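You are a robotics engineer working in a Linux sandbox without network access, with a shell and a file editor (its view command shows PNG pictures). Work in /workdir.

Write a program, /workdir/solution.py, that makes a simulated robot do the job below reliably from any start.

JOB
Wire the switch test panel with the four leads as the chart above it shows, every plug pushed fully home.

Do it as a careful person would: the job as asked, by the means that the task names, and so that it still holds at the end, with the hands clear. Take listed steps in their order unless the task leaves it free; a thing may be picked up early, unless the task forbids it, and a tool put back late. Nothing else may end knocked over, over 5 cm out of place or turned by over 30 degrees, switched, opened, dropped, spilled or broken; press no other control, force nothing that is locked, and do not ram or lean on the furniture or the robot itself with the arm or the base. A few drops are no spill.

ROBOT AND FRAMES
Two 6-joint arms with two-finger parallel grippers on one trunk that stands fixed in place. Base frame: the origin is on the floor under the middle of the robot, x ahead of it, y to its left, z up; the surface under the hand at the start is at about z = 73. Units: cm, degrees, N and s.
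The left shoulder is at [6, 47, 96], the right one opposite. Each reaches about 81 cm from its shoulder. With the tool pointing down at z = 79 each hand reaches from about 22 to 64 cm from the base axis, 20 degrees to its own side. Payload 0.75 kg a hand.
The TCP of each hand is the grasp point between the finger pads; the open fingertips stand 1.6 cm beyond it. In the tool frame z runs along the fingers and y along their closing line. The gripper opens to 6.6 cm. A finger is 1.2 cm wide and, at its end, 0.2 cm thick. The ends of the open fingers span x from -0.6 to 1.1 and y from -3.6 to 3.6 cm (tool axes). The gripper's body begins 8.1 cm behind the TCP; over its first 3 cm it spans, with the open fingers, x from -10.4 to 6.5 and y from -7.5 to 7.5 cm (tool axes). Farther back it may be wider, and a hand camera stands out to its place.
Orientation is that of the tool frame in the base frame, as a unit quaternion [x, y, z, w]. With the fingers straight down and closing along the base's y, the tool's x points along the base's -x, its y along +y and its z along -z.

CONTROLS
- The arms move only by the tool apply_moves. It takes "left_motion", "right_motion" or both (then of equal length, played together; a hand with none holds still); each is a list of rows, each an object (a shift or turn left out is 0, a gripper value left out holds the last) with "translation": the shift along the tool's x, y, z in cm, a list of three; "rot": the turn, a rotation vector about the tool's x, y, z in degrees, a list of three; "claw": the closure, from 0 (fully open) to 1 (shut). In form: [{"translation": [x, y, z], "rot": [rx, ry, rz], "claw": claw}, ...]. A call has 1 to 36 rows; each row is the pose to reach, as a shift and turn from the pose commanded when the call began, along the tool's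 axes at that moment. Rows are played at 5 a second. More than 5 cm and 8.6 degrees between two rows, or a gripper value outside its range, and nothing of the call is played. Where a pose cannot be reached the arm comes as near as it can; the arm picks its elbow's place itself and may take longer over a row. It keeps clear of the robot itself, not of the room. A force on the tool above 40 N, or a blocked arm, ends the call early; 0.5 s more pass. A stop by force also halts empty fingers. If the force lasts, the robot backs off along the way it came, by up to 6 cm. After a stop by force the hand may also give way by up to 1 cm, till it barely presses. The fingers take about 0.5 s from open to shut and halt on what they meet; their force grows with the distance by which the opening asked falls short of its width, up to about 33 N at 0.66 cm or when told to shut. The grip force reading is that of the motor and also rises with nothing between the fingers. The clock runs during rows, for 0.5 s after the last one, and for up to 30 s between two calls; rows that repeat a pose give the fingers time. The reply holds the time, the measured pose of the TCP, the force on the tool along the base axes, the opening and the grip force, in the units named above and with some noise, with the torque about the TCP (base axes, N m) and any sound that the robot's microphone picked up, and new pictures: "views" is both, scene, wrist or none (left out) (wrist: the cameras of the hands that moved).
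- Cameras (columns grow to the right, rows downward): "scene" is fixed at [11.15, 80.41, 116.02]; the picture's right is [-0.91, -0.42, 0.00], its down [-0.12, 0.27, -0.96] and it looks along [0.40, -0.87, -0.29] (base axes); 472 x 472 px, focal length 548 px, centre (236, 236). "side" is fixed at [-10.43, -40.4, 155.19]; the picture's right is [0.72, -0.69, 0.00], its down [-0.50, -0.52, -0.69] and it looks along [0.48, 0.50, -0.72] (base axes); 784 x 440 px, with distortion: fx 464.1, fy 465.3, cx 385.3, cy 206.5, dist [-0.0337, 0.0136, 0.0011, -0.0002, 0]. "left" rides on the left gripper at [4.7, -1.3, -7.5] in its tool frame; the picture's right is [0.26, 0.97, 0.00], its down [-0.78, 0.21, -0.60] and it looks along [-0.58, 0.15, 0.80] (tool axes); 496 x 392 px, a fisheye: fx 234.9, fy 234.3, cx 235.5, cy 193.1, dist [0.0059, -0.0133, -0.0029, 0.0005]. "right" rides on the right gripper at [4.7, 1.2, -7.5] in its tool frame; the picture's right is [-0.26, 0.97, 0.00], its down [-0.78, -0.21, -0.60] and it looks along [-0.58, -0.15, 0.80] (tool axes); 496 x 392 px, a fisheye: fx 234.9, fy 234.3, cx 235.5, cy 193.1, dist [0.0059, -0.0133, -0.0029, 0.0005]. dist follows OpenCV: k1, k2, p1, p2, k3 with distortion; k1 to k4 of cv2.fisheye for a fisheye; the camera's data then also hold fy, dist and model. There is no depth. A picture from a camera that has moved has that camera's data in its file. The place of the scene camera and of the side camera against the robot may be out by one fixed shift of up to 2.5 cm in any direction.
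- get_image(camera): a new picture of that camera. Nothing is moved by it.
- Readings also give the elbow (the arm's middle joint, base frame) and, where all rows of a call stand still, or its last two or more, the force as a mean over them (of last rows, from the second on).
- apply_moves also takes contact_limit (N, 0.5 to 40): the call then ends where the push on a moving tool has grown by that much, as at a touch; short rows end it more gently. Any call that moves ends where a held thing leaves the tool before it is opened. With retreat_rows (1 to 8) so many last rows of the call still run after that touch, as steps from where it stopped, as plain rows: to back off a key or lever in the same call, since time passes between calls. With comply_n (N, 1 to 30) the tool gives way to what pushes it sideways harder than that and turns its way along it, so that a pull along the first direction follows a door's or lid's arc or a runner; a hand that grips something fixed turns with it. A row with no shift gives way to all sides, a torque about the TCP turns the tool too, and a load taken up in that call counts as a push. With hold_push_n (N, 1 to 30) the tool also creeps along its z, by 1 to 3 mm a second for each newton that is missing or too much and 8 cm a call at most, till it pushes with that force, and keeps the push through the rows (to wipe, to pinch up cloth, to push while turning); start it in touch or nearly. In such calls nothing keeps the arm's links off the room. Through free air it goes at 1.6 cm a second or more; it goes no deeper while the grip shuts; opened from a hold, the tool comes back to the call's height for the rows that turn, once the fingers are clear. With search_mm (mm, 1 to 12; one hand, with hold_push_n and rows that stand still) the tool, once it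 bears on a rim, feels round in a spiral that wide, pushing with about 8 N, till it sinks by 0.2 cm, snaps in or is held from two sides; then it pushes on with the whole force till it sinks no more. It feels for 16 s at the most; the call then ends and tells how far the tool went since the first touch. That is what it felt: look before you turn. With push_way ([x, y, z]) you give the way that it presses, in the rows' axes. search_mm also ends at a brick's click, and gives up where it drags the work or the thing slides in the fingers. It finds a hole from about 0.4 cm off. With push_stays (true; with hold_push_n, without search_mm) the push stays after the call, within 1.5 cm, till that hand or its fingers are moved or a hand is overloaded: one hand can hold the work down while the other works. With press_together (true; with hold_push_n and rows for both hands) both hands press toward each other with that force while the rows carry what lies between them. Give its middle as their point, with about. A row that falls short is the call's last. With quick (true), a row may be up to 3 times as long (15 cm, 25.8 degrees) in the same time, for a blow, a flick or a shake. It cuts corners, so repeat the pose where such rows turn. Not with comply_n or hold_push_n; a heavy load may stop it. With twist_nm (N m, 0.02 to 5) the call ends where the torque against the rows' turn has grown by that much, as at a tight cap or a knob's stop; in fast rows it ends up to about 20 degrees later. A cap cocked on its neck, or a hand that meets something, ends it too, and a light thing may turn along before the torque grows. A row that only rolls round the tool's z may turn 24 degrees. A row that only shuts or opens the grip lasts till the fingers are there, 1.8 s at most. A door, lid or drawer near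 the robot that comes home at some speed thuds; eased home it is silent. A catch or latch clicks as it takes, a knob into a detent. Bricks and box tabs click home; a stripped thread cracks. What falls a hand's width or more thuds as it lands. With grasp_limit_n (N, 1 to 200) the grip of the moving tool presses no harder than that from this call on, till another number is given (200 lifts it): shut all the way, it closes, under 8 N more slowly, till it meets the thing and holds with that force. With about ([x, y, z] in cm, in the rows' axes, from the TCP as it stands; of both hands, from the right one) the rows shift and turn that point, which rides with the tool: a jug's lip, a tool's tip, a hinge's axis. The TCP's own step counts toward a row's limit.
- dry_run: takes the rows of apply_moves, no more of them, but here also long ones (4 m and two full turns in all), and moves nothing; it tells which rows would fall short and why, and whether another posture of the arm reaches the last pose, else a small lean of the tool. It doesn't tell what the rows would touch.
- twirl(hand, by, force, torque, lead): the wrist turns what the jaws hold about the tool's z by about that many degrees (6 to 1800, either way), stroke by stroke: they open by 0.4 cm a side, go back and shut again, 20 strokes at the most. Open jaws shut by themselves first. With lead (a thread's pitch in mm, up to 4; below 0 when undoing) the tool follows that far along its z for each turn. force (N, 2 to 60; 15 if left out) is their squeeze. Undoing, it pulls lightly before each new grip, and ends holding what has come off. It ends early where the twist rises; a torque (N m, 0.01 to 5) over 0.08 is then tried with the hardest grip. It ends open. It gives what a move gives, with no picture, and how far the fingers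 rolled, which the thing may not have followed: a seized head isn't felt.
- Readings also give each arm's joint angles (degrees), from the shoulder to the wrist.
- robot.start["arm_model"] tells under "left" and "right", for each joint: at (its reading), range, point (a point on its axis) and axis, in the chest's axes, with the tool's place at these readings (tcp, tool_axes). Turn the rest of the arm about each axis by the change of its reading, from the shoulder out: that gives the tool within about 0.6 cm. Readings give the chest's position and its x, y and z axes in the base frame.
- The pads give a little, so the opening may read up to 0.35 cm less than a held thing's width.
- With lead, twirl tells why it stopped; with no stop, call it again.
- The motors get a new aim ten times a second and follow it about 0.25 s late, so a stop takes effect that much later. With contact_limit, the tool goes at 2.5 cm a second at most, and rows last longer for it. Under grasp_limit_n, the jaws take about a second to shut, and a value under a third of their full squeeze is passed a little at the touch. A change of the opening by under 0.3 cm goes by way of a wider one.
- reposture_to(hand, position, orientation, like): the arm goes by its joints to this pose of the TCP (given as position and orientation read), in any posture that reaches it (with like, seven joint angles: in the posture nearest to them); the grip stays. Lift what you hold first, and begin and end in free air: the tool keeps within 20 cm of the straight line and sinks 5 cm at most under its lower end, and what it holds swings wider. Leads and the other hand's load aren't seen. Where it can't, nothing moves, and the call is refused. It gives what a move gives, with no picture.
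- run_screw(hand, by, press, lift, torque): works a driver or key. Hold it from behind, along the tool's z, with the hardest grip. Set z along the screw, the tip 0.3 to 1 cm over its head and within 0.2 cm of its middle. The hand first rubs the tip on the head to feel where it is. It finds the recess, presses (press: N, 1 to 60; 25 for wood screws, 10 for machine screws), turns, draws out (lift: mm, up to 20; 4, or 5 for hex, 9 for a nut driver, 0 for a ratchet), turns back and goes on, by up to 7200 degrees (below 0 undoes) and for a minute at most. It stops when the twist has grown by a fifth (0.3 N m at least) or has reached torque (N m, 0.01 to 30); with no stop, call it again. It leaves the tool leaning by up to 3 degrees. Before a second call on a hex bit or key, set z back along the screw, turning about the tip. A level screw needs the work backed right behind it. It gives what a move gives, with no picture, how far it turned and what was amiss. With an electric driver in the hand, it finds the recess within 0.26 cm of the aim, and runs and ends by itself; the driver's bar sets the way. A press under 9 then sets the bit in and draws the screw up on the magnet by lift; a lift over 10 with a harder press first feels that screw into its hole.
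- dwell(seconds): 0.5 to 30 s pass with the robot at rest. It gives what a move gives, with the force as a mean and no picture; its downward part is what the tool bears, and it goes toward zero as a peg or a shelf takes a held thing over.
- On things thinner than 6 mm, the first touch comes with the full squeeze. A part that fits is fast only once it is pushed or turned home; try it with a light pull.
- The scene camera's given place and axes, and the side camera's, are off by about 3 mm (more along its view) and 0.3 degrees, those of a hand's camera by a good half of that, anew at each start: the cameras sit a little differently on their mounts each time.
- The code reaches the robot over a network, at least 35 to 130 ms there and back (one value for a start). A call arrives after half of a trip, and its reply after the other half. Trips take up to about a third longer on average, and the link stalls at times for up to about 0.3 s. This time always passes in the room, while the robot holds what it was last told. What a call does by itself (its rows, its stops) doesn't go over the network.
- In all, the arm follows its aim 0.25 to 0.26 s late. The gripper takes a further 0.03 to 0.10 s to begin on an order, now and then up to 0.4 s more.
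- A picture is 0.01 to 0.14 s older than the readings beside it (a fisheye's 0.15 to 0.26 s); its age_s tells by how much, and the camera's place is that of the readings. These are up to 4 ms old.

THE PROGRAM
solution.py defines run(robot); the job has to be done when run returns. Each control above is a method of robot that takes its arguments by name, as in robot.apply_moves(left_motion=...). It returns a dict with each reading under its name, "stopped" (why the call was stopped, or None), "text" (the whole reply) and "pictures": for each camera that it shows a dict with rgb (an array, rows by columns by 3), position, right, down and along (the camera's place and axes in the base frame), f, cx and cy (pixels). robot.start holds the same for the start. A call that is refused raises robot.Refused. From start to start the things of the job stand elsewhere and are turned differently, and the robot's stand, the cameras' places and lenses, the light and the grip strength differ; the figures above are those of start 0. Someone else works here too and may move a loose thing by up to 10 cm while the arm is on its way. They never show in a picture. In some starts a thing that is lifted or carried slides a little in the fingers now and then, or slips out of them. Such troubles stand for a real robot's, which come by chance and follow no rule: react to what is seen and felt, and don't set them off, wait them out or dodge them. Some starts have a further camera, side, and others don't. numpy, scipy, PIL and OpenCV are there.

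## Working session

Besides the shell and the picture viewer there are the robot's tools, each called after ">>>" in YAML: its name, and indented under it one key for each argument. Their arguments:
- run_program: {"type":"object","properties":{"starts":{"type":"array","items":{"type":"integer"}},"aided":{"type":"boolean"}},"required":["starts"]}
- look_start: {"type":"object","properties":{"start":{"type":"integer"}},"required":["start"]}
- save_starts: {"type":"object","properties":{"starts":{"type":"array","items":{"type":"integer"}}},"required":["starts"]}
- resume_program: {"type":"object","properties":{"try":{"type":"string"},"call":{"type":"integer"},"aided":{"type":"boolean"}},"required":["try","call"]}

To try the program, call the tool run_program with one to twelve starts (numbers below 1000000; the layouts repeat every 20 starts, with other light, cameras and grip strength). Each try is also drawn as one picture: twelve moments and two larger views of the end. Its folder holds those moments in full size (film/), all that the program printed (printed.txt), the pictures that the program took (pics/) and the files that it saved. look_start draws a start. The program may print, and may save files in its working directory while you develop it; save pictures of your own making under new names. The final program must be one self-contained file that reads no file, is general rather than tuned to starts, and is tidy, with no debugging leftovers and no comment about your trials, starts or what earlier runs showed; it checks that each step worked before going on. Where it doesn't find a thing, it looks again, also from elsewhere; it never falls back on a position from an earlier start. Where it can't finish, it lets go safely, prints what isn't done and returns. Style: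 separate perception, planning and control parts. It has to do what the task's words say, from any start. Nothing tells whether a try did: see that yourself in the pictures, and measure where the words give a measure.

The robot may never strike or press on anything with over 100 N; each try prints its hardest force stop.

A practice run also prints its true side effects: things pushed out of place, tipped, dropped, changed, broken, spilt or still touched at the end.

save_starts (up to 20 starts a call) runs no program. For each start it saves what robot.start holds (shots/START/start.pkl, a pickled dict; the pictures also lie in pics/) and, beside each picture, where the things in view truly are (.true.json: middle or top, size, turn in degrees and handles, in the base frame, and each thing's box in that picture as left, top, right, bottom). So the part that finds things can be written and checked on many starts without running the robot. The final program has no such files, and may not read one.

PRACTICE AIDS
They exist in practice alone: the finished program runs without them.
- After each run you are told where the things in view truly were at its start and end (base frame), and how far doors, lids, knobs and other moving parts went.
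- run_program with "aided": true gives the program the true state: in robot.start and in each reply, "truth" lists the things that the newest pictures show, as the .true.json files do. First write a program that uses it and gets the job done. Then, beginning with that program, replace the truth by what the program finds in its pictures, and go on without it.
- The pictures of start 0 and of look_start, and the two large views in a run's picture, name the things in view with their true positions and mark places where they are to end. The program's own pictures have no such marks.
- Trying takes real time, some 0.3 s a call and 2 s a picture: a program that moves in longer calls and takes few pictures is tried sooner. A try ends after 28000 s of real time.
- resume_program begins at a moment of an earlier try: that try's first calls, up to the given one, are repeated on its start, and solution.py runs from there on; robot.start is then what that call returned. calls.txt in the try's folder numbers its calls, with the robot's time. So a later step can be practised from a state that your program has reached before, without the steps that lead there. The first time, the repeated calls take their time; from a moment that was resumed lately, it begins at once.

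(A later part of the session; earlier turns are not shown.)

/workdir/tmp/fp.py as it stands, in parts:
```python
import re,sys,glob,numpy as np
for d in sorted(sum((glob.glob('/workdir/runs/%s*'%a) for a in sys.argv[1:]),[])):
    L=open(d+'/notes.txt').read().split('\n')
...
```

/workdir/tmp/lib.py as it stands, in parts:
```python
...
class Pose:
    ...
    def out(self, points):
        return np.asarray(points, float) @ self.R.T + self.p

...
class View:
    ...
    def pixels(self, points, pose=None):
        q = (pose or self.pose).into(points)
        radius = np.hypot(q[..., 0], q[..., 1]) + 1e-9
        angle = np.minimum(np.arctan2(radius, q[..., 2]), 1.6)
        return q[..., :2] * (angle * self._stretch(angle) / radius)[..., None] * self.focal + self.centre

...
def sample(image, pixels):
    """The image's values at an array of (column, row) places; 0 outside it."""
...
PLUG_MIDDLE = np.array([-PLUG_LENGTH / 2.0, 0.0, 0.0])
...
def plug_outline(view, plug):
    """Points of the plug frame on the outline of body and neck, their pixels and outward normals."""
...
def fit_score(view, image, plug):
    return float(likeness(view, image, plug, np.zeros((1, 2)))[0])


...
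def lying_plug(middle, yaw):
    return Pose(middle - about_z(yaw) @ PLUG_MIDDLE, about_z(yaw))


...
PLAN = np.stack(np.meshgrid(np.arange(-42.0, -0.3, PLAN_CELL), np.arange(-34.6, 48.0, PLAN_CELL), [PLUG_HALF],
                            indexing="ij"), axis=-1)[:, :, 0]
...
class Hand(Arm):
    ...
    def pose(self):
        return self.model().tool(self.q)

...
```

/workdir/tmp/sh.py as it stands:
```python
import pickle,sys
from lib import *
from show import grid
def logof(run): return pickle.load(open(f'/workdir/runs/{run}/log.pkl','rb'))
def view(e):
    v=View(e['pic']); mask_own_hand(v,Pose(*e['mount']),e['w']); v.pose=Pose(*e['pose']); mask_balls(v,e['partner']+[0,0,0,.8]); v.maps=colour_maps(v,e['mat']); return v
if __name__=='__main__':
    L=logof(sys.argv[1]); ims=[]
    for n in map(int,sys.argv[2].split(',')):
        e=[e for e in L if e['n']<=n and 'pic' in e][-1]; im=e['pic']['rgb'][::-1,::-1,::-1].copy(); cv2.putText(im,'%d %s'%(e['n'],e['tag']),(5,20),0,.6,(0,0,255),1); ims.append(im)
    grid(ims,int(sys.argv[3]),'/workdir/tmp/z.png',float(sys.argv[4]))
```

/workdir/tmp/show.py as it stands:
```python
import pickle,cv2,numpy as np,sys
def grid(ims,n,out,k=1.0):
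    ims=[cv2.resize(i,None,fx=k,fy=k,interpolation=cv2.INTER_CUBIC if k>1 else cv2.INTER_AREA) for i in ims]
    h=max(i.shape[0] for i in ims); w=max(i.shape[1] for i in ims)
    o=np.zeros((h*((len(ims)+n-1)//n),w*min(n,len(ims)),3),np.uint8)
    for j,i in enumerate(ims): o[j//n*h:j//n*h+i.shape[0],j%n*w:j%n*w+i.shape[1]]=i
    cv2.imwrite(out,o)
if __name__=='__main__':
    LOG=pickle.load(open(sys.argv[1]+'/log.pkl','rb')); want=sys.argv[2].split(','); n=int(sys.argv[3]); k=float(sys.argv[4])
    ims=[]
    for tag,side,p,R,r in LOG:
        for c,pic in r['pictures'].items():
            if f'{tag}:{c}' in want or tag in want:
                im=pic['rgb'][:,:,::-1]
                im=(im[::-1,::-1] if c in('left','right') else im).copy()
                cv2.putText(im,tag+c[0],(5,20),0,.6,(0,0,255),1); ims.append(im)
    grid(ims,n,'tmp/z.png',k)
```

>>> run_program:
  starts: [66]
  aided: true

```text
start 66: the program ran to its end; ended at 114 s after 126 calls; force stops 4, the hardest at 47 N; side effects: none; picture: runs/021_start66/film.png
truly, at the start (base frame, cm): red test lead middle [33.4, -6.4, 73.3]; red plug middle [44.1, -6.2, 73.6], turned -107.0 degrees; red plug middle [42.1, -12.7, 73.6], turned -107.0 degrees; yellow test lead middle [25.7, 32.6, 73.3]; yellow plug middle [36.2, 30.3, 73.6], turned -121.0 degrees; yellow plug middle [32.7, 24.5, 73.6], turned -121.0 degrees; blue test lead middle [27.0, -28.3, 73.3]; blue plug middle [35.5, -21.7, 73.6], turned -71.0 degrees; blue plug middle [37.8, -28.1, 73.6], turned -71.0 degrees; black test lead middle [25.6, 3.4, 73.3]; black plug middle [34.1, 10.1, 73.6], turned -70.0 degrees; black plug middle [36.4, 3.7, 73.6], turned -70.0 degrees
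truly, at the end (base frame, cm): red test lead middle [33.4, -6.4, 73.3]; red plug middle [44.1, -6.2, 73.6], turned -107.0 degrees; red plug middle [42.1, -12.7, 73.6], turned -107.0 degrees; yellow test lead middle [25.7, 32.6, 73.3]; yellow plug middle [36.2, 30.3, 73.6], turned -121.0 degrees; yellow plug middle [32.7, 24.5, 73.6], turned -121.0 degrees; blue test lead middle [27.0, -28.3, 73.3]; blue plug middle [35.5, -21.7, 73.6], turned -71.0 degrees; blue plug middle [37.7, -27.9, 73.6], turned -69.0 degrees; black test lead middle [25.6, 3.4, 73.3]; black plug middle [34.1, 10.1, 73.6], turned -70.0 degrees; black plug middle [36.4, 3.7, 73.6], turned -70.0 degrees
  free lag [ 0.42 -0.48  0.5   0.88  0.5  -0.16]
pressed dt 0.0 [ 39.82 -29.98  74.79] [-15.7  -3.8  25.8] []
  lag [ 0.45 -0.31  0.81  0.46  0.28 -0.46]
back dt 0.9 [ 39.78 -29.97  74.82] [ 0.5 -0.2  3.8] ['stopped in row 1 (right hand): the force on the tool changed']
  free lag [ 0.11 -0.26  0.24  0.6   0.14 -0.46]
pressed dt 0.0 [ 39.75 -30.07  74.78] [-17.4  -4.4  29.3] []
  lag [ 0.35 -0.22  0.73  0.41  0.57 -0.4 ]
back dt 1.0 [ 39.7  -30.05  74.81] [0.6 0.9 1.5] ['stopped in row 1 (right hand): the force on the tool changed']
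  free lag [-0.06 -0.01  0.41  0.41  0.03 -0.2 ]
pressed dt 0.0 [ 39.82 -29.77  74.86] [1.3 2.2 0.5] ['stopped in row 1 (right hand): the force on the tool passed ']
  lag [0. 0. 0. 0. 0. 0.]
back dt 0.8 [ 39.82 -29.79  74.86] [ 0.5  1.9 -0.6] []
  free lag [-0.21  0.13  0.46 -0.38  0.03 -0.06]
pressed dt 0.0 [ 39.71 -30.37  74.81] [-3.1 -0.3  6.8] ['stopped in row 1 (right hand): the force on the tool passed ']
  lag [0. 0. 0. 0. 0. 0.]
back dt 0.8 [ 39.69 -30.38  74.82] [-2.   0.8  5.6] []
  free lag [-0.16 -0.06  0.22  0.35 -0.2   0.16]
pressed dt 0.0 [ 39.92 -30.2   74.79] [-3.3 -1.6  7.3] ['stopped in row 1 (right hand): the force on the tool passed ']
  lag [0. 0. 0. 0. 0. 0.]
back dt 0.8 [ 39.91 -30.2   74.8 ] [-2.6  0.   6.4] []
  free lag [-0.31 -0.01  0.34 -0.   -0.09  0.11]
pressed dt 0.0 [ 39.72 -30.19  74.78] [-3.2 -0.7  7.7] ['stopped in row 1 (right hand): the force on the tool passed ']
  lag [0. 0. 0. 0. 0. 0.]
back dt 0.8 [ 39.71 -30.19  74.79] [-2.3 -0.9  5.5] []
  free lag [ 0.01 -0.11  0.11  0.09  0.03 -0.03]
```

View /workdir/tmp/z.png

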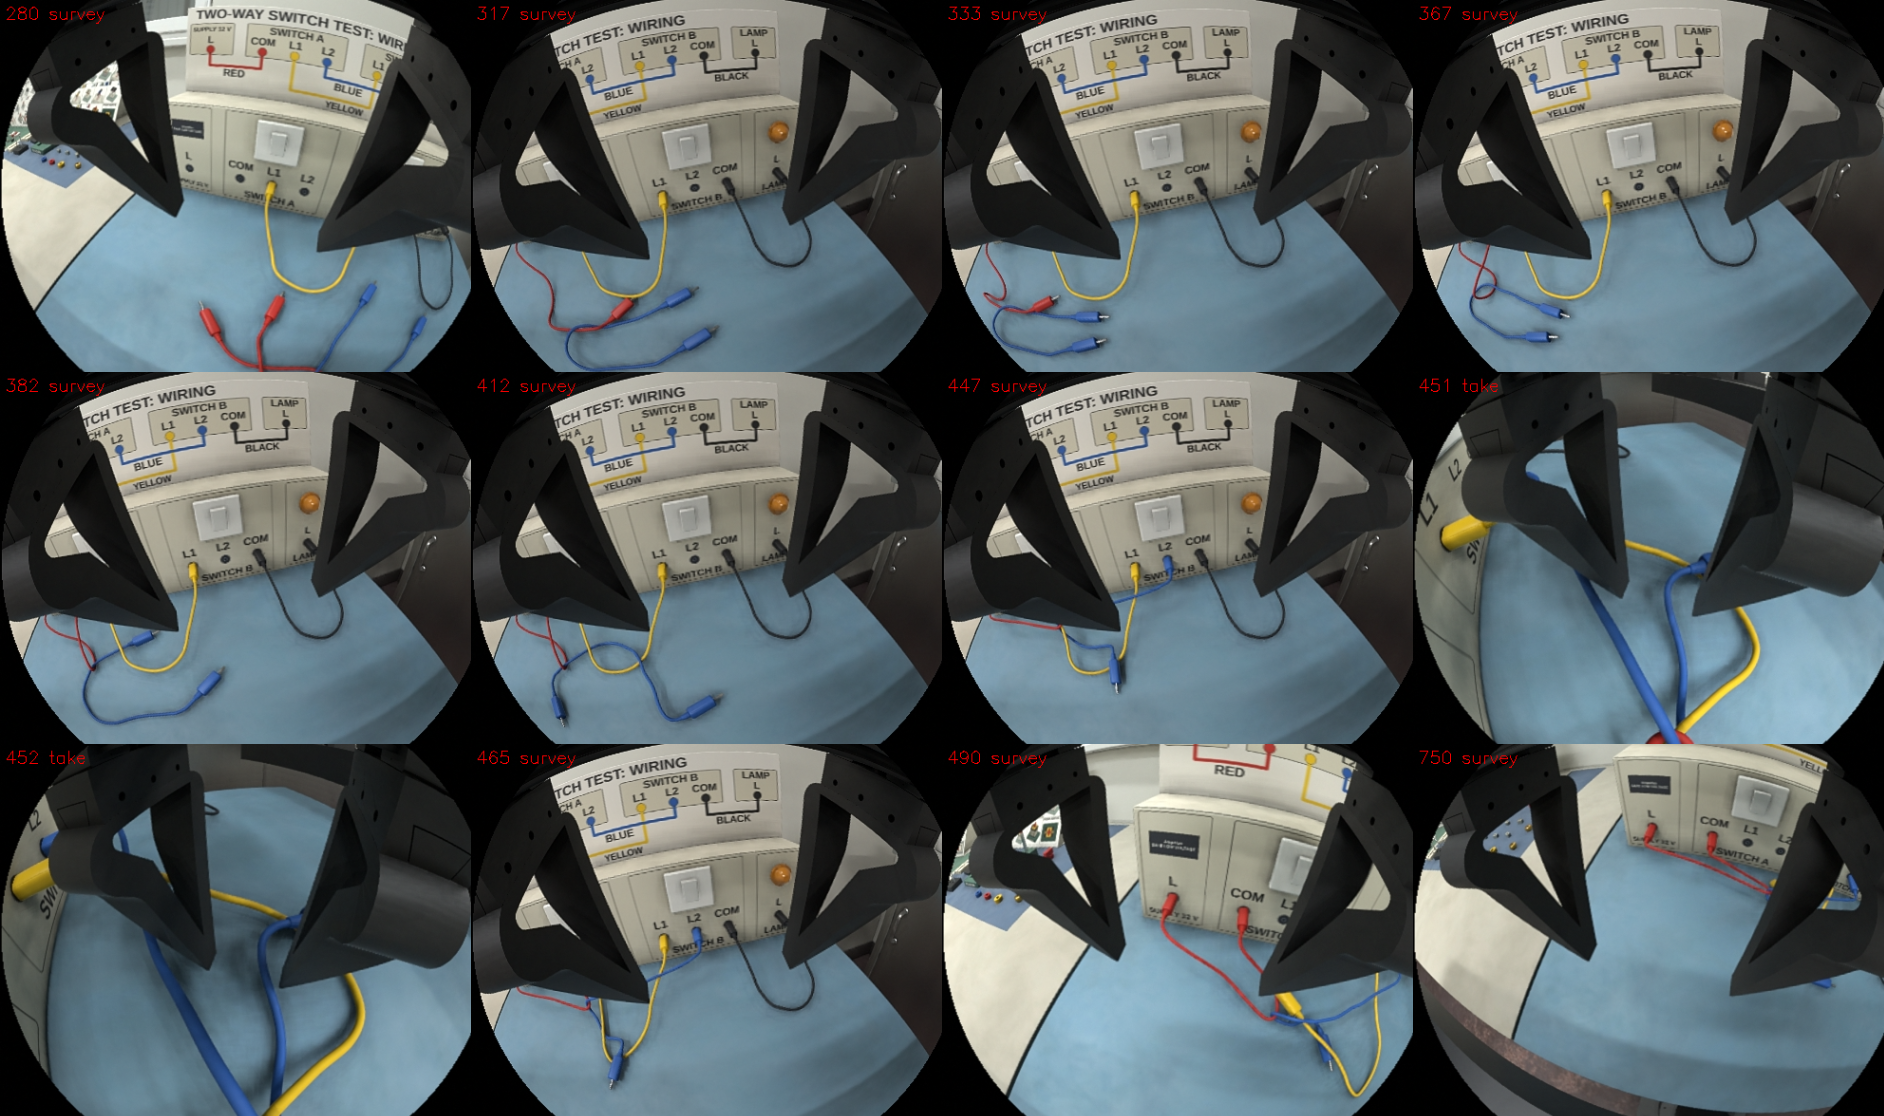

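```bash
cd /workdir && grep -nE "SCENE|MOVE|SETBACK|plug \[" runs/018_start69/notes.txt | grep -B4 -A1 "SETBACK" | cut -c1-330; echo; grep -B14 -A3 "SETBACK" runs/018_start73/notes.txt | cut -c1-330
```

```text
58:[136] SCENE t=793 sim=371 4 views [7]  red:(-14.8,-6.8,0.7,33|0.69) (-15.1,-5.1,0.7,7|0.65) yellow:(-11.1,-9.0,0.8,64|0.94) (-18.3,-3.6,0.9,78|0.91) blue:(-14.1,-27.8,0.8,-32|0.93) (-9.1,-10.6,0.7,23|0.78) black:(-20.9,-8.4,0.7,126|0.68)
59:[136] MOVE t=795 black [-20.85  -8.36] 126 right tilt 40  open 3.2 FOULED  cost 6.3 -> 6
60:[137]    plug [-20.84  -8.35   0.78] 128.3 0.38 0.71
61:[138]    plug [-20.74  -8.32   0.73] 129.1 0.33 0.59
62:[139] SETBACK the black plug is no longer where it was 
64:[147] SCENE t=872 sim=413 4 views [7]  red:(-14.8,-6.8,0.7,32|0.70) (-15.1,-5.0,0.7,5|0.66) yellow:(-11.1,-9.0,0.8,64|0.94) (-18.3,-3.4,0.9,75|0.89) blue:(-14.1,-27.8,0.9,-30|0.92) (-9.1,-10.6,0.7,22|0.76) black:(-21.0,-7.6,0.6,100|0.80)
--
79:[190] SCENE t=1125 sim=547 4 views [7]  red:(-16.0,-6.5,0.7,16|0.65) (-15.0,-7.8,0.7,34|0.63) yellow:(-19.8,-6.0,0.8,56|0.98) (-13.9,-10.2,0.7,52|0.96) blue:(-26.3,-17.7,1.0,59|0.94) (-15.2,-28.7,0.8,17|0.91) black:(-14.8,-15.9,0.8,88|0.82)
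80:[190] MOVE t=1128 black [-14.78 -15.88] 88 right tilt 40  open 3.2   cost 1.8 -> 6
81:[191]    plug [-14.99 -15.79   0.95] 84.3 0.49 0.7
82:[192]    plug [-14.97 -15.76   0.93] 84.5 0.41 0.53
83:[193] SETBACK the black plug is no longer where it was 
85:[201] SCENE t=1174 sim=587 4 views [7]  red:(-16.1,-6.5,0.7,16|0.66) (-15.1,-7.8,0.7,34|0.64) yellow:(-19.8,-6.0,0.8,56|0.98) (-13.9,-10.2,0.7,52|0.96) blue:(-26.3,-17.8,0.8,59|0.94) (-15.3,-28.7,0.8,16|0.93) black:(-14.8,-15.9,0.8,88|0.84)
86:[201] MOVE t=1176 black [-14.78 -15.88] 88 right tilt 40  open 3.2   cost 3.8 -> 6
87:[202]    plug [-14.98 -15.78   0.95] 85.3 0.49 0.66
88:[203]    plug [-14.99 -15.75   0.93] 85.1 0.38 0.56
89:[204] SETBACK the black plug is no longer where it was 
91:[212] SCENE t=1227 sim=625 4 views [7]  red:(-16.1,-6.5,0.7,16|0.66) (-15.0,-7.8,0.7,34|0.64) yellow:(-19.8,-6.0,0.8,55|0.98) (-13.9,-10.2,0.7,53|0.96) blue:(-26.3,-17.8,0.8,59|0.94) (-15.2,-28.7,0.8,16|0.93) black:(-14.8,-15.9,0.8,89|0.83)
92:[212] MOVE t=1228 black [-14.77 -15.91] 89 right tilt 46  open 3.2   cost 4.9 -> 6
93:[213]    plug [-15.02 -15.73   0.99] 83.5 0.54 0.66
94:[214]    plug [-15.   -15.69   0.97] 82.9 0.34 0.4
95:[215] SETBACK the black plug is no longer where it was 
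97:[223] SCENE t=1293 sim=663 4 views [7]  red:(-16.1,-6.5,0.7,16|0.66) (-15.0,-7.8,0.7,34|0.64) yellow:(-19.8,-6.0,0.8,55|0.98) (-13.9,-10.2,0.7,52|0.95) blue:(-26.3,-17.8,0.8,58|0.95) (-15.3,-28.7,0.8,16|0.93) black:(-14.8,-15.9,0.8,89|0.83)
--
248:[560] MOVE t=2381 blue [-4.68 -4.8 ] 0 right tilt 30  open 3.2  CABLE cost 10.6 -> (array([-10.,   2.]), 0)
249:[561]    plug [-4.65 -4.76  0.69] 0.2 0.73 0.86
253:[576] SCENE t=2435 sim=1366 4 views [0, 1, 2, 4, 5, 6, 7]  blue:(-9.5,1.2,0.7,22|0.80)
254:[576] MOVE t=2435 blue [-9.5   1.15] 22 left tilt 40  open 3.2   cost 3.4 -> 3
257:[577] SETBACK the left arm didn't get there (out of reach) 
258:[584] SCENE t=2466 sim=1391 4 views [0, 1, 2, 4, 5, 6, 7]  blue:(-9.5,1.2,0.7,22|0.81)

[356]    plug [-7.76 10.59  0.72] -21.0 0.9 0.97
[357]    plug [-7.71 10.59  0.77] -20.9 0.75 0.88
[359]    plug [-7.63 10.59  0.77] -20.5 0.76 0.79
[361]    inhand [-0.12 -0.11  3.12] tip [-6.74 10.2   6.08] true-mid [-0.26  0.06  0.07] (27, 88)
[361]   took 1.2 [ 0.07 -0.18  0.4 ]
[362]    inhand [-0.07  0.2  -0.53] tip [-16.37  -8.74   5.86] true-mid [-0.3   0.06 -0.21] (13, 89)
[371] SCENE t=1645 sim=862 4 views [0, 1, 2, 3, 4, 5]  black:(-20.0,-8.5,0.8,-63|0.96) (-14.0,19.0,0.6,110|0.71)
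[371] MOVE t=1651 black [-14.05  18.98] 110 left tilt 0  open 3.2   cost 6.8 -> (array([-23.5,  -2. ]), 20)
[372]    plug [-14.26  18.88   0.82] 110.3 0.75 0.75
[373]    plug [-14.29  18.88   0.79] 110.8 0.8 0.82
[374]    plug [-14.31  18.89   0.77] 110.5 0.74 0.72
[377]    inhand [-0.06  0.01 -0.4 ] tip [-15.17  21.79   6.47] true-mid [ 0.17 -0.07 -0.06] (112, 89)
[377]   took 1.21 [ 0.29  0.04 -0.38]
[378]    ! ['heard: thud', 'stopped in row 9 (left hand): the held thing left the tool; the commanded pose is now the measured one']
[378] SETBACK the black plug slipped out of the fingers 
[385] SCENE t=1710 sim=907 4 views [0, 1, 2, 3, 4, 5]  black:(-26.7,9.3,0.9,-114|0.86) (-10.4,31.0,0.6,99|0.81)
[385] MOVE t=1715 black [-10.38  31.  ] 99 left tilt 33  open 3.2   cost 10.9 -> (array([-14.5, -12. ]), -40)
[386]    plug [-10.83  30.84   1.01] 96.5 0.82 0.85
```

```bash
cd /workdir && cat src/21_plugs.py src/22_survey.py
```

```text
# ======================================================================================
# Perception: the plugs
# ======================================================================================

MAT_POINTS = np.array([(x, y, 0.0) for x in np.arange(-24.0, -0.9, 1.0) for y in np.arange(-32.0, 32.1, 1.0)])


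def ramp(values, low, high):
    return np.clip((values - low) / (high - low), 0.0, 1.0)


def mat_colour(view):
    """The mat's colour in this picture, which stands for the light and the camera's cast; None if unseen."""
    pixels = view.pixels(MAT_POINTS)
    seen = sample(view.clear, pixels) > 0.99
    return np.median(sample(view.image, pixels[seen]), axis=0) if seen.sum() > 20 else None


def colour_maps(view, mat):
    """For each lead's colour, how much each pixel looks like it (0 to 1)."""
    light = cv2.GaussianBlur(view.image, (0, 0), 0.5) / mat.astype(np.float32) + 0.03
    total = light.sum(axis=2)
    red, green, blue = np.moveaxis(light / total[..., None], 2, 0)
    maps = {"red": ramp(red - green, 0.1, 0.42) * ramp(green - blue, 0.17, 0.1),
            "yellow": ramp(green - blue, 0.07, 0.2) * ramp(red - green, 0.34, 0.24),
            "blue": ramp(blue - red, 0.03, 0.17)}
    small = np.where(view.clear > 0.0, np.clip(total * 40.0, 0.0, 255.0), 110.0).astype(np.uint8)[::4, ::4]
    around = cv2.resize(cv2.medianBlur(small, 21), total.shape[::-1]) / 40.0 + 0.05
    warmth = cv2.GaussianBlur(red - blue, (0, 0), 0.7)
    grey = ramp(warmth, 0.0, 0.07) * ramp(warmth, 0.18, 0.12)
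    darkness = ramp(total / np.minimum(around, 3.6), 0.62 + 0.36 * grey, 0.32 + 0.3 * grey)
    maps["black"] = darkness * ramp(cv2.dilate(sum(maps.values()), np.ones((3, 3), np.uint8)), 0.7, 0.2)
    return {colour: image.astype(np.float32) for colour, image in maps.items()}


def plug_outline(view, plug):
    """Points of the plug frame on the outline of body and neck, their pixels and outward normals."""
    solids = (PLUG_BODY, PLUG_NECK, PLUG_TAIL, PLUG_PIN)
    corners = [view.pixels(plug.out(solid)) for solid in solids]
    hulls = [cv2.convexHull(c.astype(np.float32), returnPoints=False).ravel() for c in corners]
    rims = [c[hull] for c, hull in zip(corners, hulls)]
    edges = [np.roll(rim, -1, axis=0) - rim for rim in rims]
    outward = [unit(edge + 1e-9)[:, ::-1] * [1.0, -1.0] for edge in edges]
    points, normals = [], []
    for index, count in ((0, 48), (1, 14)):
        ends = np.r_[0.0, np.cumsum(np.linalg.norm(edges[index], axis=1))]
        places = np.interp((np.arange(count) + 0.5) / count * ends[-1], ends, np.arange(len(ends)))
        first, share = places.astype(int), (places % 1.0)[:, None]
        rim = solids[index][hulls[index]]
        found = rim[first] * (1.0 - share) + np.roll(rim, -1, axis=0)[first] * share
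        pixels, free = view.pixels(plug.out(found)), np.ones(count, bool)
        for other in set(range(len(solids))) - {index}:
            free &= ((pixels[:, None] - rims[other]) * outward[other]).sum(axis=2).max(axis=1) > 0.5
        points.append(found[free])
        normals.append(outward[index][first[free]])
    points = np.vstack(points)
    return points, view.pixels(plug.out(points)), np.vstack(normals)


def pixels_per_cm(view, point):
    return view.focal[0] / np.linalg.norm(point - view.pose.p)


def likeness(view, image, plug, shifts):
    """How well the plug's shape, moved by each of `shifts` (pixels), lies on a colour map."""
    points, pixels, normals = plug_outline(view, plug)
    margin = 0.8 + 0.15 * pixels_per_cm(view, plug.p)
    rim = pixels + shifts[:, None]
    inner, outer = rim - margin * normals, rim + margin * normals
    clear = sample(view.clear, inner) * sample(view.clear, outer)
    fall = clear * (sample(image, inner) - sample(image, outer))
    axis = np.diff(view.pixels(plug.out([(-PLUG_LENGTH, 0.0, 0.0), (0.0, 0.0, 0.0)])), axis=0)[0]
    left = normals @ [-axis[1], axis[0]] > 0.0
    flanks = [fall[:, half].sum(axis=1) / (0.7 * clear[:, half].sum(axis=1) + 0.3 * half.sum() + 1e-6)
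              for half in (left, ~left)]

    def cover(xs, ys=(0.0,)):
        places = plug.out([[(x, y, 0.0) for y in ys] for x in xs])
        at = view.pixels(places) + shifts[:, None, None]
        seen = sample(view.clear, at) * (places[..., 0] < -0.5)
        return (seen * sample(image, at) + 0.4 * (1.0 - seen)).max(axis=2).mean(axis=1)

    core = cover([-0.5, -1.1, -1.8, -2.5, -3.3, -3.8])
    cable = cover([-4.4, -4.9, -5.4, -5.9], [-0.4, -0.2, 0.0, 0.2, 0.4]) - cover([2.0, 2.4, 2.8], [-0.2, 0.0, 0.2])
    return 0.3 * np.minimum(*flanks) + 0.3 * np.mean(flanks, axis=0) + 0.25 * core + 0.15 * cable


def fit_score(view, image, plug):
    return float(likeness(view, image, plug, np.zeros((1, 2)))[0])


def shift_grid(reach, count):
    steps = np.linspace(-reach, reach, count)
    return np.array(list(itertools.product(steps, steps)))


def lying_plug(middle, yaw):
    return Pose(middle - about_z(yaw) @ PLUG_MIDDLE, about_z(yaw))


def flat(plug):
    return lying_plug(np.r_[plug.out(PLUG_MIDDLE)[:2], PLUG_HALF], yaw_of(plug.R[:, 0]))


def resting(plug):
    """A lying plug's pose rid of the fit's noise: flat on the mat unless it clearly is propped up."""
    lift = max(plug.out(PLUG_MIDDLE)[2] - PLUG_HALF - 0.1, 0.0)
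    pitch = -np.degrees(np.arcsin(plug.R[2, 0])) * ramp(lift, 0.05, 0.3)
    return flat(plug).shifted(lift * UP) @ Pose(PLUG_MIDDLE, about_y(pitch)) @ Pose(-PLUG_MIDDLE)


@dataclass
class Sighting:
    """A plug's pose, its covariance in the plug's own axes, and how well the picture bears it out."""
    pose: Pose
    covariance: np.ndarray
    score: float = 0.0

    @property
    def middle(self):
        return self.pose.out(PLUG_MIDDLE)

    @property
    def yaw(self):
        return yaw_of(self.pose.R[:, 0])


def fit_plug(view, image, guess, covariance, reaches=(0.45, 0.3, 0.2, 0.15)):
    """Refine a guessed plug pose, known to within `covariance`, on the edges of its colour map."""
    prior, step, scale = np.linalg.inv(covariance), np.zeros(6), pixels_per_cm(view, guess.p)
    for reach in reaches:
        points, pixels, normals = plug_outline(view, guess.nudged(step))
        half = int(2.0 * max(reach * scale, 1.5)) + 4
        offsets = np.arange(-half, half + 1) / 2.0
        strip = pixels[:, None] + offsets[:, None] * normals[:, None]
        profile, clear = sample(image, strip), sample(view.clear, strip) > 0.99
        fall = (profile[:, :-6] - profile[:, 6:]) * (clear[:, :-6] & clear[:, 6:])
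        best = 1 + np.argmax(fall[:, 1:-1] / (1.0 + 0.5 * (offsets[4:-4] / offsets[-4]) ** 2), axis=1)
        rows = np.arange(len(best))
        window = np.clip(best[:, None] + np.arange(-1, 7), 0, 2 * half - 1)
        drop = np.maximum(-np.diff(profile, axis=1) * (clear[:, 1:] & clear[:, :-1]), 0.0)[rows[:, None], window] + 1e-6
        edge = pixels + ((drop * (offsets[window] + 0.25)).sum(axis=1) / drop.sum(axis=1))[:, None] * normals
        strength = ramp(fall[rows, best], 0.15, 0.55)
        tolerance = 0.4 + 0.2 * reach * scale
        for _ in range(4):
            errors = np.array([((view.pixels(guess.nudged(step + 1e-3 * e).out(points)) - edge) * normals).sum(axis=1)
                               for e in np.vstack([np.zeros(6), np.eye(6)])])
            error, slope = errors[0], (errors[1:] - errors[0]).T / 1e-3
            agreement = strength / (1.0 + (error / tolerance) ** 2)
            weight = agreement / (1.5 * tolerance) ** 2
            information = slope.T @ (weight[:, None] * slope) + prior
            step = step - np.linalg.solve(information, slope.T @ (weight * error) + prior @ step)
    seen = clear[:, half - 3] & clear[:, half + 3]
    return Sighting(guess.nudged(step), np.linalg.inv(information), agreement[seen].sum() / max(seen.sum(), 8))


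def lying_spread(slide, yaw):
    """How a plug on the mat may differ from a guess: along and across the mat, and a little off it."""
    return np.diag([slide, slide, 0.2, 3.0, 4.0, yaw]) ** 2


def drift(cm, degrees):
    """What to add to a lying plug's covariance from one picture to the next."""
    return np.diag([cm, cm, 0.03, degrees, degrees, degrees]) ** 2


def plug_at(view, image, middle):
    """The lying plug that best explains a blob of colour."""
    centre, shifts = view.pixels(middle), shift_grid(1.0 * pixels_per_cm(view, middle), 9)
    trials = [(likeness(view, image, lying_plug(middle, yaw), shifts), yaw) for yaw in range(0, 360, 15)]
    scores, yaw = max(trials, key=lambda trial: trial[0].max())
    guess = lying_plug(view.on_level(centre + shifts[np.argmax(scores)], middle[2]), yaw)
    sighting = fit_plug(view, image, guess, lying_spread(0.6, 15.0))
    sighting.score = fit_score(view, image, sighting.pose)
    return sighting


PLAN_CELL = 0.2
PLAN = np.stack(np.meshgrid(np.arange(-42.0, -0.3, PLAN_CELL), np.arange(-34.6, 48.0, PLAN_CELL), [PLUG_HALF],
                            indexing="ij"), axis=-1)[:, :, 0]


def find_plugs(view, image, most=5):
    """All plugs of one colour map that lie on the bench in front of the panel, the likeliest first."""
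    pixels = view.pixels(PLAN)
    near = np.linalg.norm(PLAN - view.pose.p, axis=-1) < min(48.0, 3.2 * view.pose.p[2])
    plan = sample(image * view.clear, pixels) * near
    blobs = cv2.GaussianBlur(plan, (0, 0), 0.45 / PLAN_CELL) - cv2.GaussianBlur(plan, (0, 0), 2.0 / PLAN_CELL)
    blobs = cv2.GaussianBlur(blobs, (0, 0), 0.3 / PLAN_CELL)
    rows, columns = np.nonzero((blobs == ndimage.maximum_filter(blobs, int(2.2 / PLAN_CELL))) & (blobs > 0.27))
    order = np.argsort(-blobs[rows, columns])[:most]
    found = []
    for sighting in sorted((plug_at(view, image, middle) for middle in PLAN[rows, columns][order]), key=lambda s: -s.score):
        if sighting.score > 0.45 and all(np.linalg.norm(sighting.middle - other.middle) > 1.2 for other in found):
            found.append(sighting)
    return found


# ======================================================================================
# Perception: what several pictures tell together
# ======================================================================================

PLUG_AXIS = np.array([(x, 0.0, 0.0) for x in np.arange(-PLUG_LENGTH - NECK_LENGTH, 0.1, 0.6)])
# The chart's inks as logarithms of their red, green and blue against its paper.
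INKS = {"red": (-0.15, -1.25, -1.25), "yellow": (0.05, -0.1, -1.25), "blue": (-1.2, -0.75, -0.1), "black": (-1.4, -1.35, -1.3)}

SEATED_SPREAD = np.diag([0.4, 0.03, 0.03, 20.0, 2.0, 2.0]) ** 2
HELD_SPREAD = np.diag([0.25, 0.06, 0.25, 2.0, 4.0, 1.2]) ** 2
SLIDING_SPREAD = np.diag([0.15, 0.01, 0.01, 0.1, 0.2, 0.1]) ** 2


def read_chart(views):
    """For each colour the two sockets under its dots on the chart; None unless the pictures settle it."""
    core = np.array([(0.0, y, z) for y, z in shift_grid(0.3, 3)])
    rim = np.array([(0.0, 1.5 * np.cos(a), 1.5 * np.sin(a)) for a in np.radians(np.arange(0, 360, 20))])
    inks = np.array([INKS[colour] for colour in COLOURS])
    misfit, looks = np.zeros((len(SOCKETS), len(COLOURS))), np.zeros(len(SOCKETS))
    for view, (index, dot) in itertools.product(views, enumerate(CHART_DOTS)):
        if sample(view.clear, view.pixels(dot + rim)).min() > 0.99:
            paper = np.percentile(sample(view.image, view.pixels(dot + rim)), 80, axis=0)
            ink = np.log((sample(view.image, view.pixels(dot + core)).mean(axis=0) + 3.0) / paper)
            misfit[index] += np.linalg.norm((ink - inks) - 0.6 * (ink - inks).mean(axis=1, keepdims=True), axis=1)
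            looks[index] += 1
    colours = np.argmin(misfit, axis=1)
    wiring = {colour: np.nonzero(colours == k)[0].tolist() for k, colour in enumerate(COLOURS)}
    return wiring if looks.all() and all(len(pair) == 2 for pair in wiring.values()) else None


def view_weight(view, plug):
    """How much a picture can tell of a plug there: more when near, from above and in the clear."""
    share = sample(view.clear, view.pixels(plug.out(PLUG_AXIS))).mean()
    steepness = unit(view.pose.p - plug.p)[2]
    return float(ramp(share, 0.5, 1.0) * steepness * pixels_per_cm(view, plug.p) ** 2)


def joint_sighting(views, colour, plug):
    """Fit a lying plug to all the pictures that show its place, and score it on them."""
    weights = np.array([view_weight(view, plug) for view in views])
    useful = [(weights[k], views[k]) for k in np.argsort(weights) if weights[k] > 0.15 * weights.max()]
    sighting = Sighting(plug, lying_spread(0.5, 10.0))
    for _, view in useful:
        sighting = fit_plug(view, view.maps[colour], sighting.pose, sighting.covariance + drift(0.1, 1.0))
    scores = [likeness(view, view.maps[colour], sighting.pose, shift_grid(0.2 * pixels_per_cm(view, plug.p), 3)).max()
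              for _, view in useful]
    total = sum(weight for weight, _ in useful)
    sighting.score = float(np.dot(scores, [weight for weight, _ in useful]) / (total + 2.0))
    return sighting


def locate_plugs(views, colour, count, before):
    """Up to `count` lying plugs of a colour that the pictures agree on; `before` is where they were last seen."""
    found = [joint_sighting(views, colour, flat(plug.pose)) for plug in before]
    if len(found) == count and all(plug.score > 0.75 and np.linalg.norm(plug.middle - old.middle) < 0.5
                                   for plug, old in zip(found, before)):
        return found
    seeds = []
    for view in views:
        if colour not in view.plugs:
            view.plugs[colour] = find_plugs(view, view.maps[colour])
        for seed in view.plugs[colour]:
            if all(np.linalg.norm(seed.middle - other.middle) > 0.5 or abs(wrap(seed.yaw - other.yaw)) > 15.0 for other in seeds):
                seeds.append(seed)
    trials = found + [joint_sighting(views, colour, lying_plug(seed.middle + shift * heading(seed.yaw), seed.yaw + flip))
                      for seed in seeds for flip, shift in ((0.0, 0.0), (180.0, -0.4))]
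    found = []
    for trial in sorted(trials, key=lambda trial: -trial.score):
        if trial.score > 0.4 and not any(same_place(trial.pose, other.pose) for other in found):
            found.append(trial)
    return found[:count]


def same_place(a, b):
    """Whether two plugs would lie in each other."""
    gaps = np.linalg.norm(a.out(PLUG_AXIS[2:])[:, None] - b.out(PLUG_AXIS[2:]), axis=-1)
    return gaps.min() < 0.75


def plan_maps(views):
    """For each colour a map of the bench from above: how far the pictures agree that its lead lies there."""
    points = PLAN - 0.35 * UP
    totals, weights = dict.fromkeys(COLOURS, 0.0), 1e-9
    for view in views:
        pixels = view.pixels(points)
        weight = sample(view.clear, pixels) / np.linalg.norm(points - view.pose.p, axis=-1) ** 4
        totals = {colour: total + weight * sample(view.maps[colour], pixels) for colour, total in totals.items()}
        weights = weights + weight
    return {colour: (total / weights).astype(np.float32) for colour, total in totals.items()}


def on_plan(plan, points):
    return sample(plan, (points - PLAN[0, 0])[..., 1::-1] / PLAN_CELL)


def trace_cable(plan, plug, length=13):
    """Poses along the cable behind a lying plug, one for each cm as far as the map shows it."""
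    poses = [flat(plug) @ Pose(CABLE_ROOT)]
    behind = np.array([(x, 0.0, 0.0) for x in (-0.5, -1.0, -1.5, -2.0)])
    while len(poses) <= length:
        bends = [poses[-1] @ Pose(R=about_z(bend)) for bend in (0, -6, 6, -12, 12, -20, 20)]
        best = max(bends, key=lambda pose: on_plan(plan, pose.out(behind)).mean())
        if on_plan(plan, best.out(behind)).mean() < 0.15:
            break
        poses.append(best @ Pose(behind[1]))
    return poses[1:]


def strand(views, colours, points):
    """How surely a cable of one of the colours passes through each point: it must show there in every picture."""
    best = np.zeros(points.shape[:-1])
    for colour in colours:
        least, looks = np.ones(points.shape[:-1]), np.zeros(points.shape[:-1])
        for view in views:
            pixels = view.pixels(points)
            seen = (sample(view.clear, pixels) > 0.99) & (np.linalg.norm(points - view.pose.p, axis=-1) < 42.0)
            if colour == "black":
                # The shaded foot of the panel looks much like the black cable.
                seen &= np.abs(view.on_level(pixels, 0.0)[..., 0] - 1.0) > 1.8
            widened = cv2.dilate(view.maps[colour], np.ones((3, 3), np.uint8))
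            least = np.where(seen, np.minimum(least, sample(widened, pixels)), least)
            looks += seen
        best = np.maximum(best, least * (looks >= 2))
    return best


def seated_plug(views, colour, socket):
    """How well the pictures show a plug of that colour in a socket, and by how much it stands out of it."""
    guess = Pose(SOCKETS[socket])
    weights = np.array([view_weight(view, guess) for view in views])
    found = []
    for view, weight in zip(views, weights):
        if weight > 0.2 * weights.max():
            image = view.maps[colour]
            fits = [fit_plug(view, image, guess.shifted([-gap, 0.0, 0.0]), SEATED_SPREAD) for gap in (0.0, 0.7)]
            plug = max(fits, key=lambda fit: fit_score(view, image, fit.pose)).pose
            found.append((sample(image, view.pixels(plug.out(PLUG_AXIS[1:4]))).mean(), -plug.p[0], weight))
    if not found:
        return None
    scores, gaps, weights = np.transpose(found)
    return float(np.average(scores, weights=weights)), float(np.average(gaps, weights=weights))


def held_plug(view, mount, opening, colour, taken, last):
    """The plug between the fingers, which may have slid or swung there since it was `taken` or `last` seen."""
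    view = copy.copy(view)
    # Only the finger on the camera's side hides the plug, but a black plug doesn't stand out from the other one.
    mask_own_hand(view, mount, opening, 2, (1.0, -1.0) if colour == "black" else (np.sign(mount.p[1]),))
    glare = cv2.dilate((view.rgb.min(axis=2) > 200).astype(np.uint8), np.ones((5, 5), np.uint8))
    view.clear[glare > 0] = 0.0
    if colour == "black":
        # Nor does it from a socket's ring; with one behind its front edge, only a slide along the pin can be seen.
        mask_balls(view, np.column_stack([SOCKETS, np.full(len(SOCKETS), 0.85 * DOT_RADIUS)]))
        apart = np.linalg.norm(view.pixels(SOCKETS) - view.pixels(last.out(PLUG_HALF * UP)), axis=1).min()
        if apart < DOT_RADIUS * pixels_per_cm(view, last.p):
            return fit_plug(view, view.maps[colour], last, SLIDING_SPREAD)
    near = fit_plug(view, view.maps[colour], taken, HELD_SPREAD)
    if near.score > 0.55:
        return near
    middle = Pose(PLUG_MIDDLE)
    slips = [taken @ middle.nudged([x, 0.0, z, 0.0, pitch, 0.0]) @ middle.inverse()
             for x in (-0.6, 0.0, 0.6) for z in (-0.45, 0.0, 0.45) for pitch in (-12.0, 0.0, 12.0)]
    far = max((fit_plug(view, view.maps[colour], pose, HELD_SPREAD) for pose in slips),
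              key=lambda fit: fit.score - 0.04 * np.linalg.norm(taken.step_to(fit.pose) / np.sqrt(np.diag(HELD_SPREAD))))
    return far if far.score > near.score + 0.15 else near
```

```bash
cd /workdir/tmp && cat > f69.py <<'E'
from sh import *
L=logof('018_start69'); ims=[]
for n in (190,191,192,193):
    e=[e for e in L if e['n']<=n and 'pic' in e][-1]; v=view(e)
    P=lying_plug(np.array([-14.97,-15.76,0.9]),85)
    c=v.pixels(P.out(PLUG_MIDDLE)).astype(int)
    im=e['pic']['rgb'][:,:,::-1].copy(); m=(v.maps['black']*255*(0.4+0.6*v.clear)).astype(np.uint8); m=cv2.cvtColor(m,cv2.COLOR_GRAY2BGR)
    _,px,_=plug_outline(v,P)
    for p in px.astype(int): cv2.circle(m,tuple(p),0,(0,0,255),-1)
    x0,y0=np.clip(c-90,0,[496-180,392-180])
    ims+= [im[y0:y0+180,x0:x0+180][::-1,::-1].copy(),m[y0:y0+180,x0:x0+180][::-1,::-1].copy()]
    print(n,fit_score(v,v.maps['black'],P), e['mat'])
grid(ims[::2]+ims[1::2],4,'z.png',2.4)
E
python f69.py
```

```text
190 0.10000000149011612 [100.40625 120.82422 126.48828]
191 0.6422896161076274 [100.84766 124.36328 134.     ]
192 0.5597625030192068 [ 97.5293  120.89844 131.     ]
193 0.3787234855892483 [ 97.       119.958984 129.50586 ]
```

View /workdir/tmp/z.png

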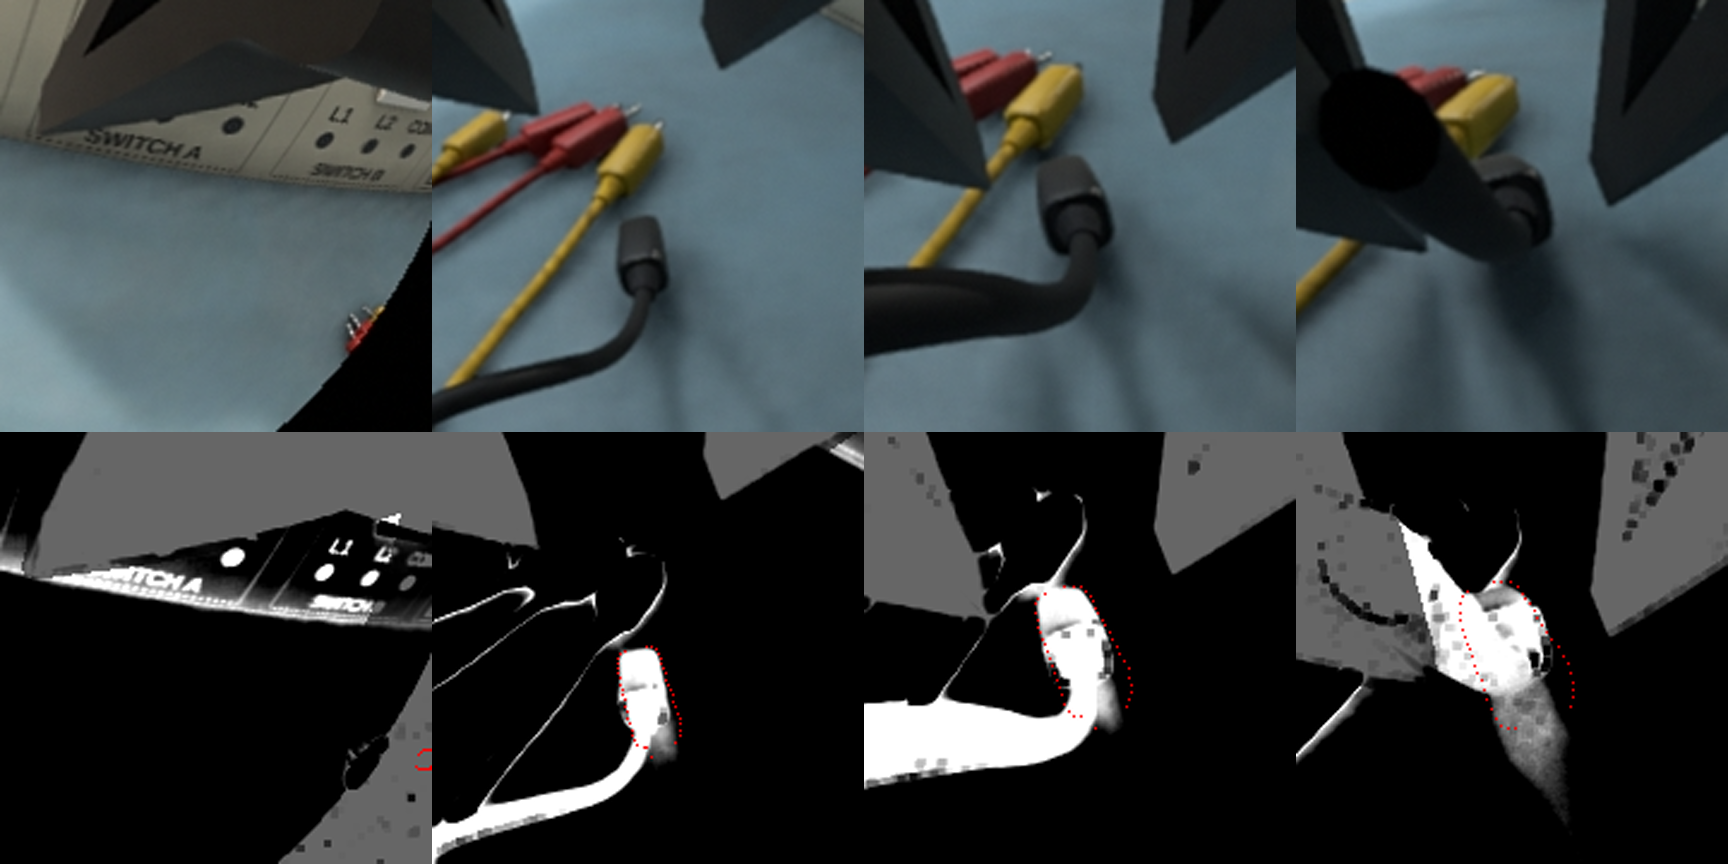

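```bash
cd /workdir/tmp && ls ../runs/018_start55/film | head -30; cat > ends.py <<'E'
import sys,glob
from sh import *
ims=[]
for run in sorted(sum([glob.glob('/workdir/runs/%s*'%a) for a in sys.argv[1].split(',')],[])):
    name=run.split('/')[-1]
    L=logof(name); e=[e for e in L if 'scene' in e][-1]
    pics=[x for x in L if 'pic' in x and x['n']<=e['n']][-e['scene']['nviews']:][:4]
    vs=[view(x) for x in pics]
    pts=PLAN[40:,:360]+[0,0,0.6]
    tot=0;W=1e-9
    for v in vs:
        px=v.pixels(pts); w=sample(v.clear,px)/np.linalg.norm(pts-v.pose.p,axis=-1)**12*1e15
        tot=tot+w[...,None]*sample(v.image,px); W=W+w
    im=(tot/W[...,None]).clip(0,255).astype(np.uint8)[::-1,::-1,::-1].copy()
    cv2.putText(im,name,(5,160),0,.5,(255,255,255),1); ims.append(im)
grid(ims,4,'z.png',1.3)
E
python ends.py 016,017,018
```

```text
00_0s.png
01_65s.png
02_108s.png
03_192s.png
04_310s.png
05_442s.png
06_676s.png
07_890s.png
08_1100s.png
09_1364s.png
10_1594s.png
11_1876s.png
```

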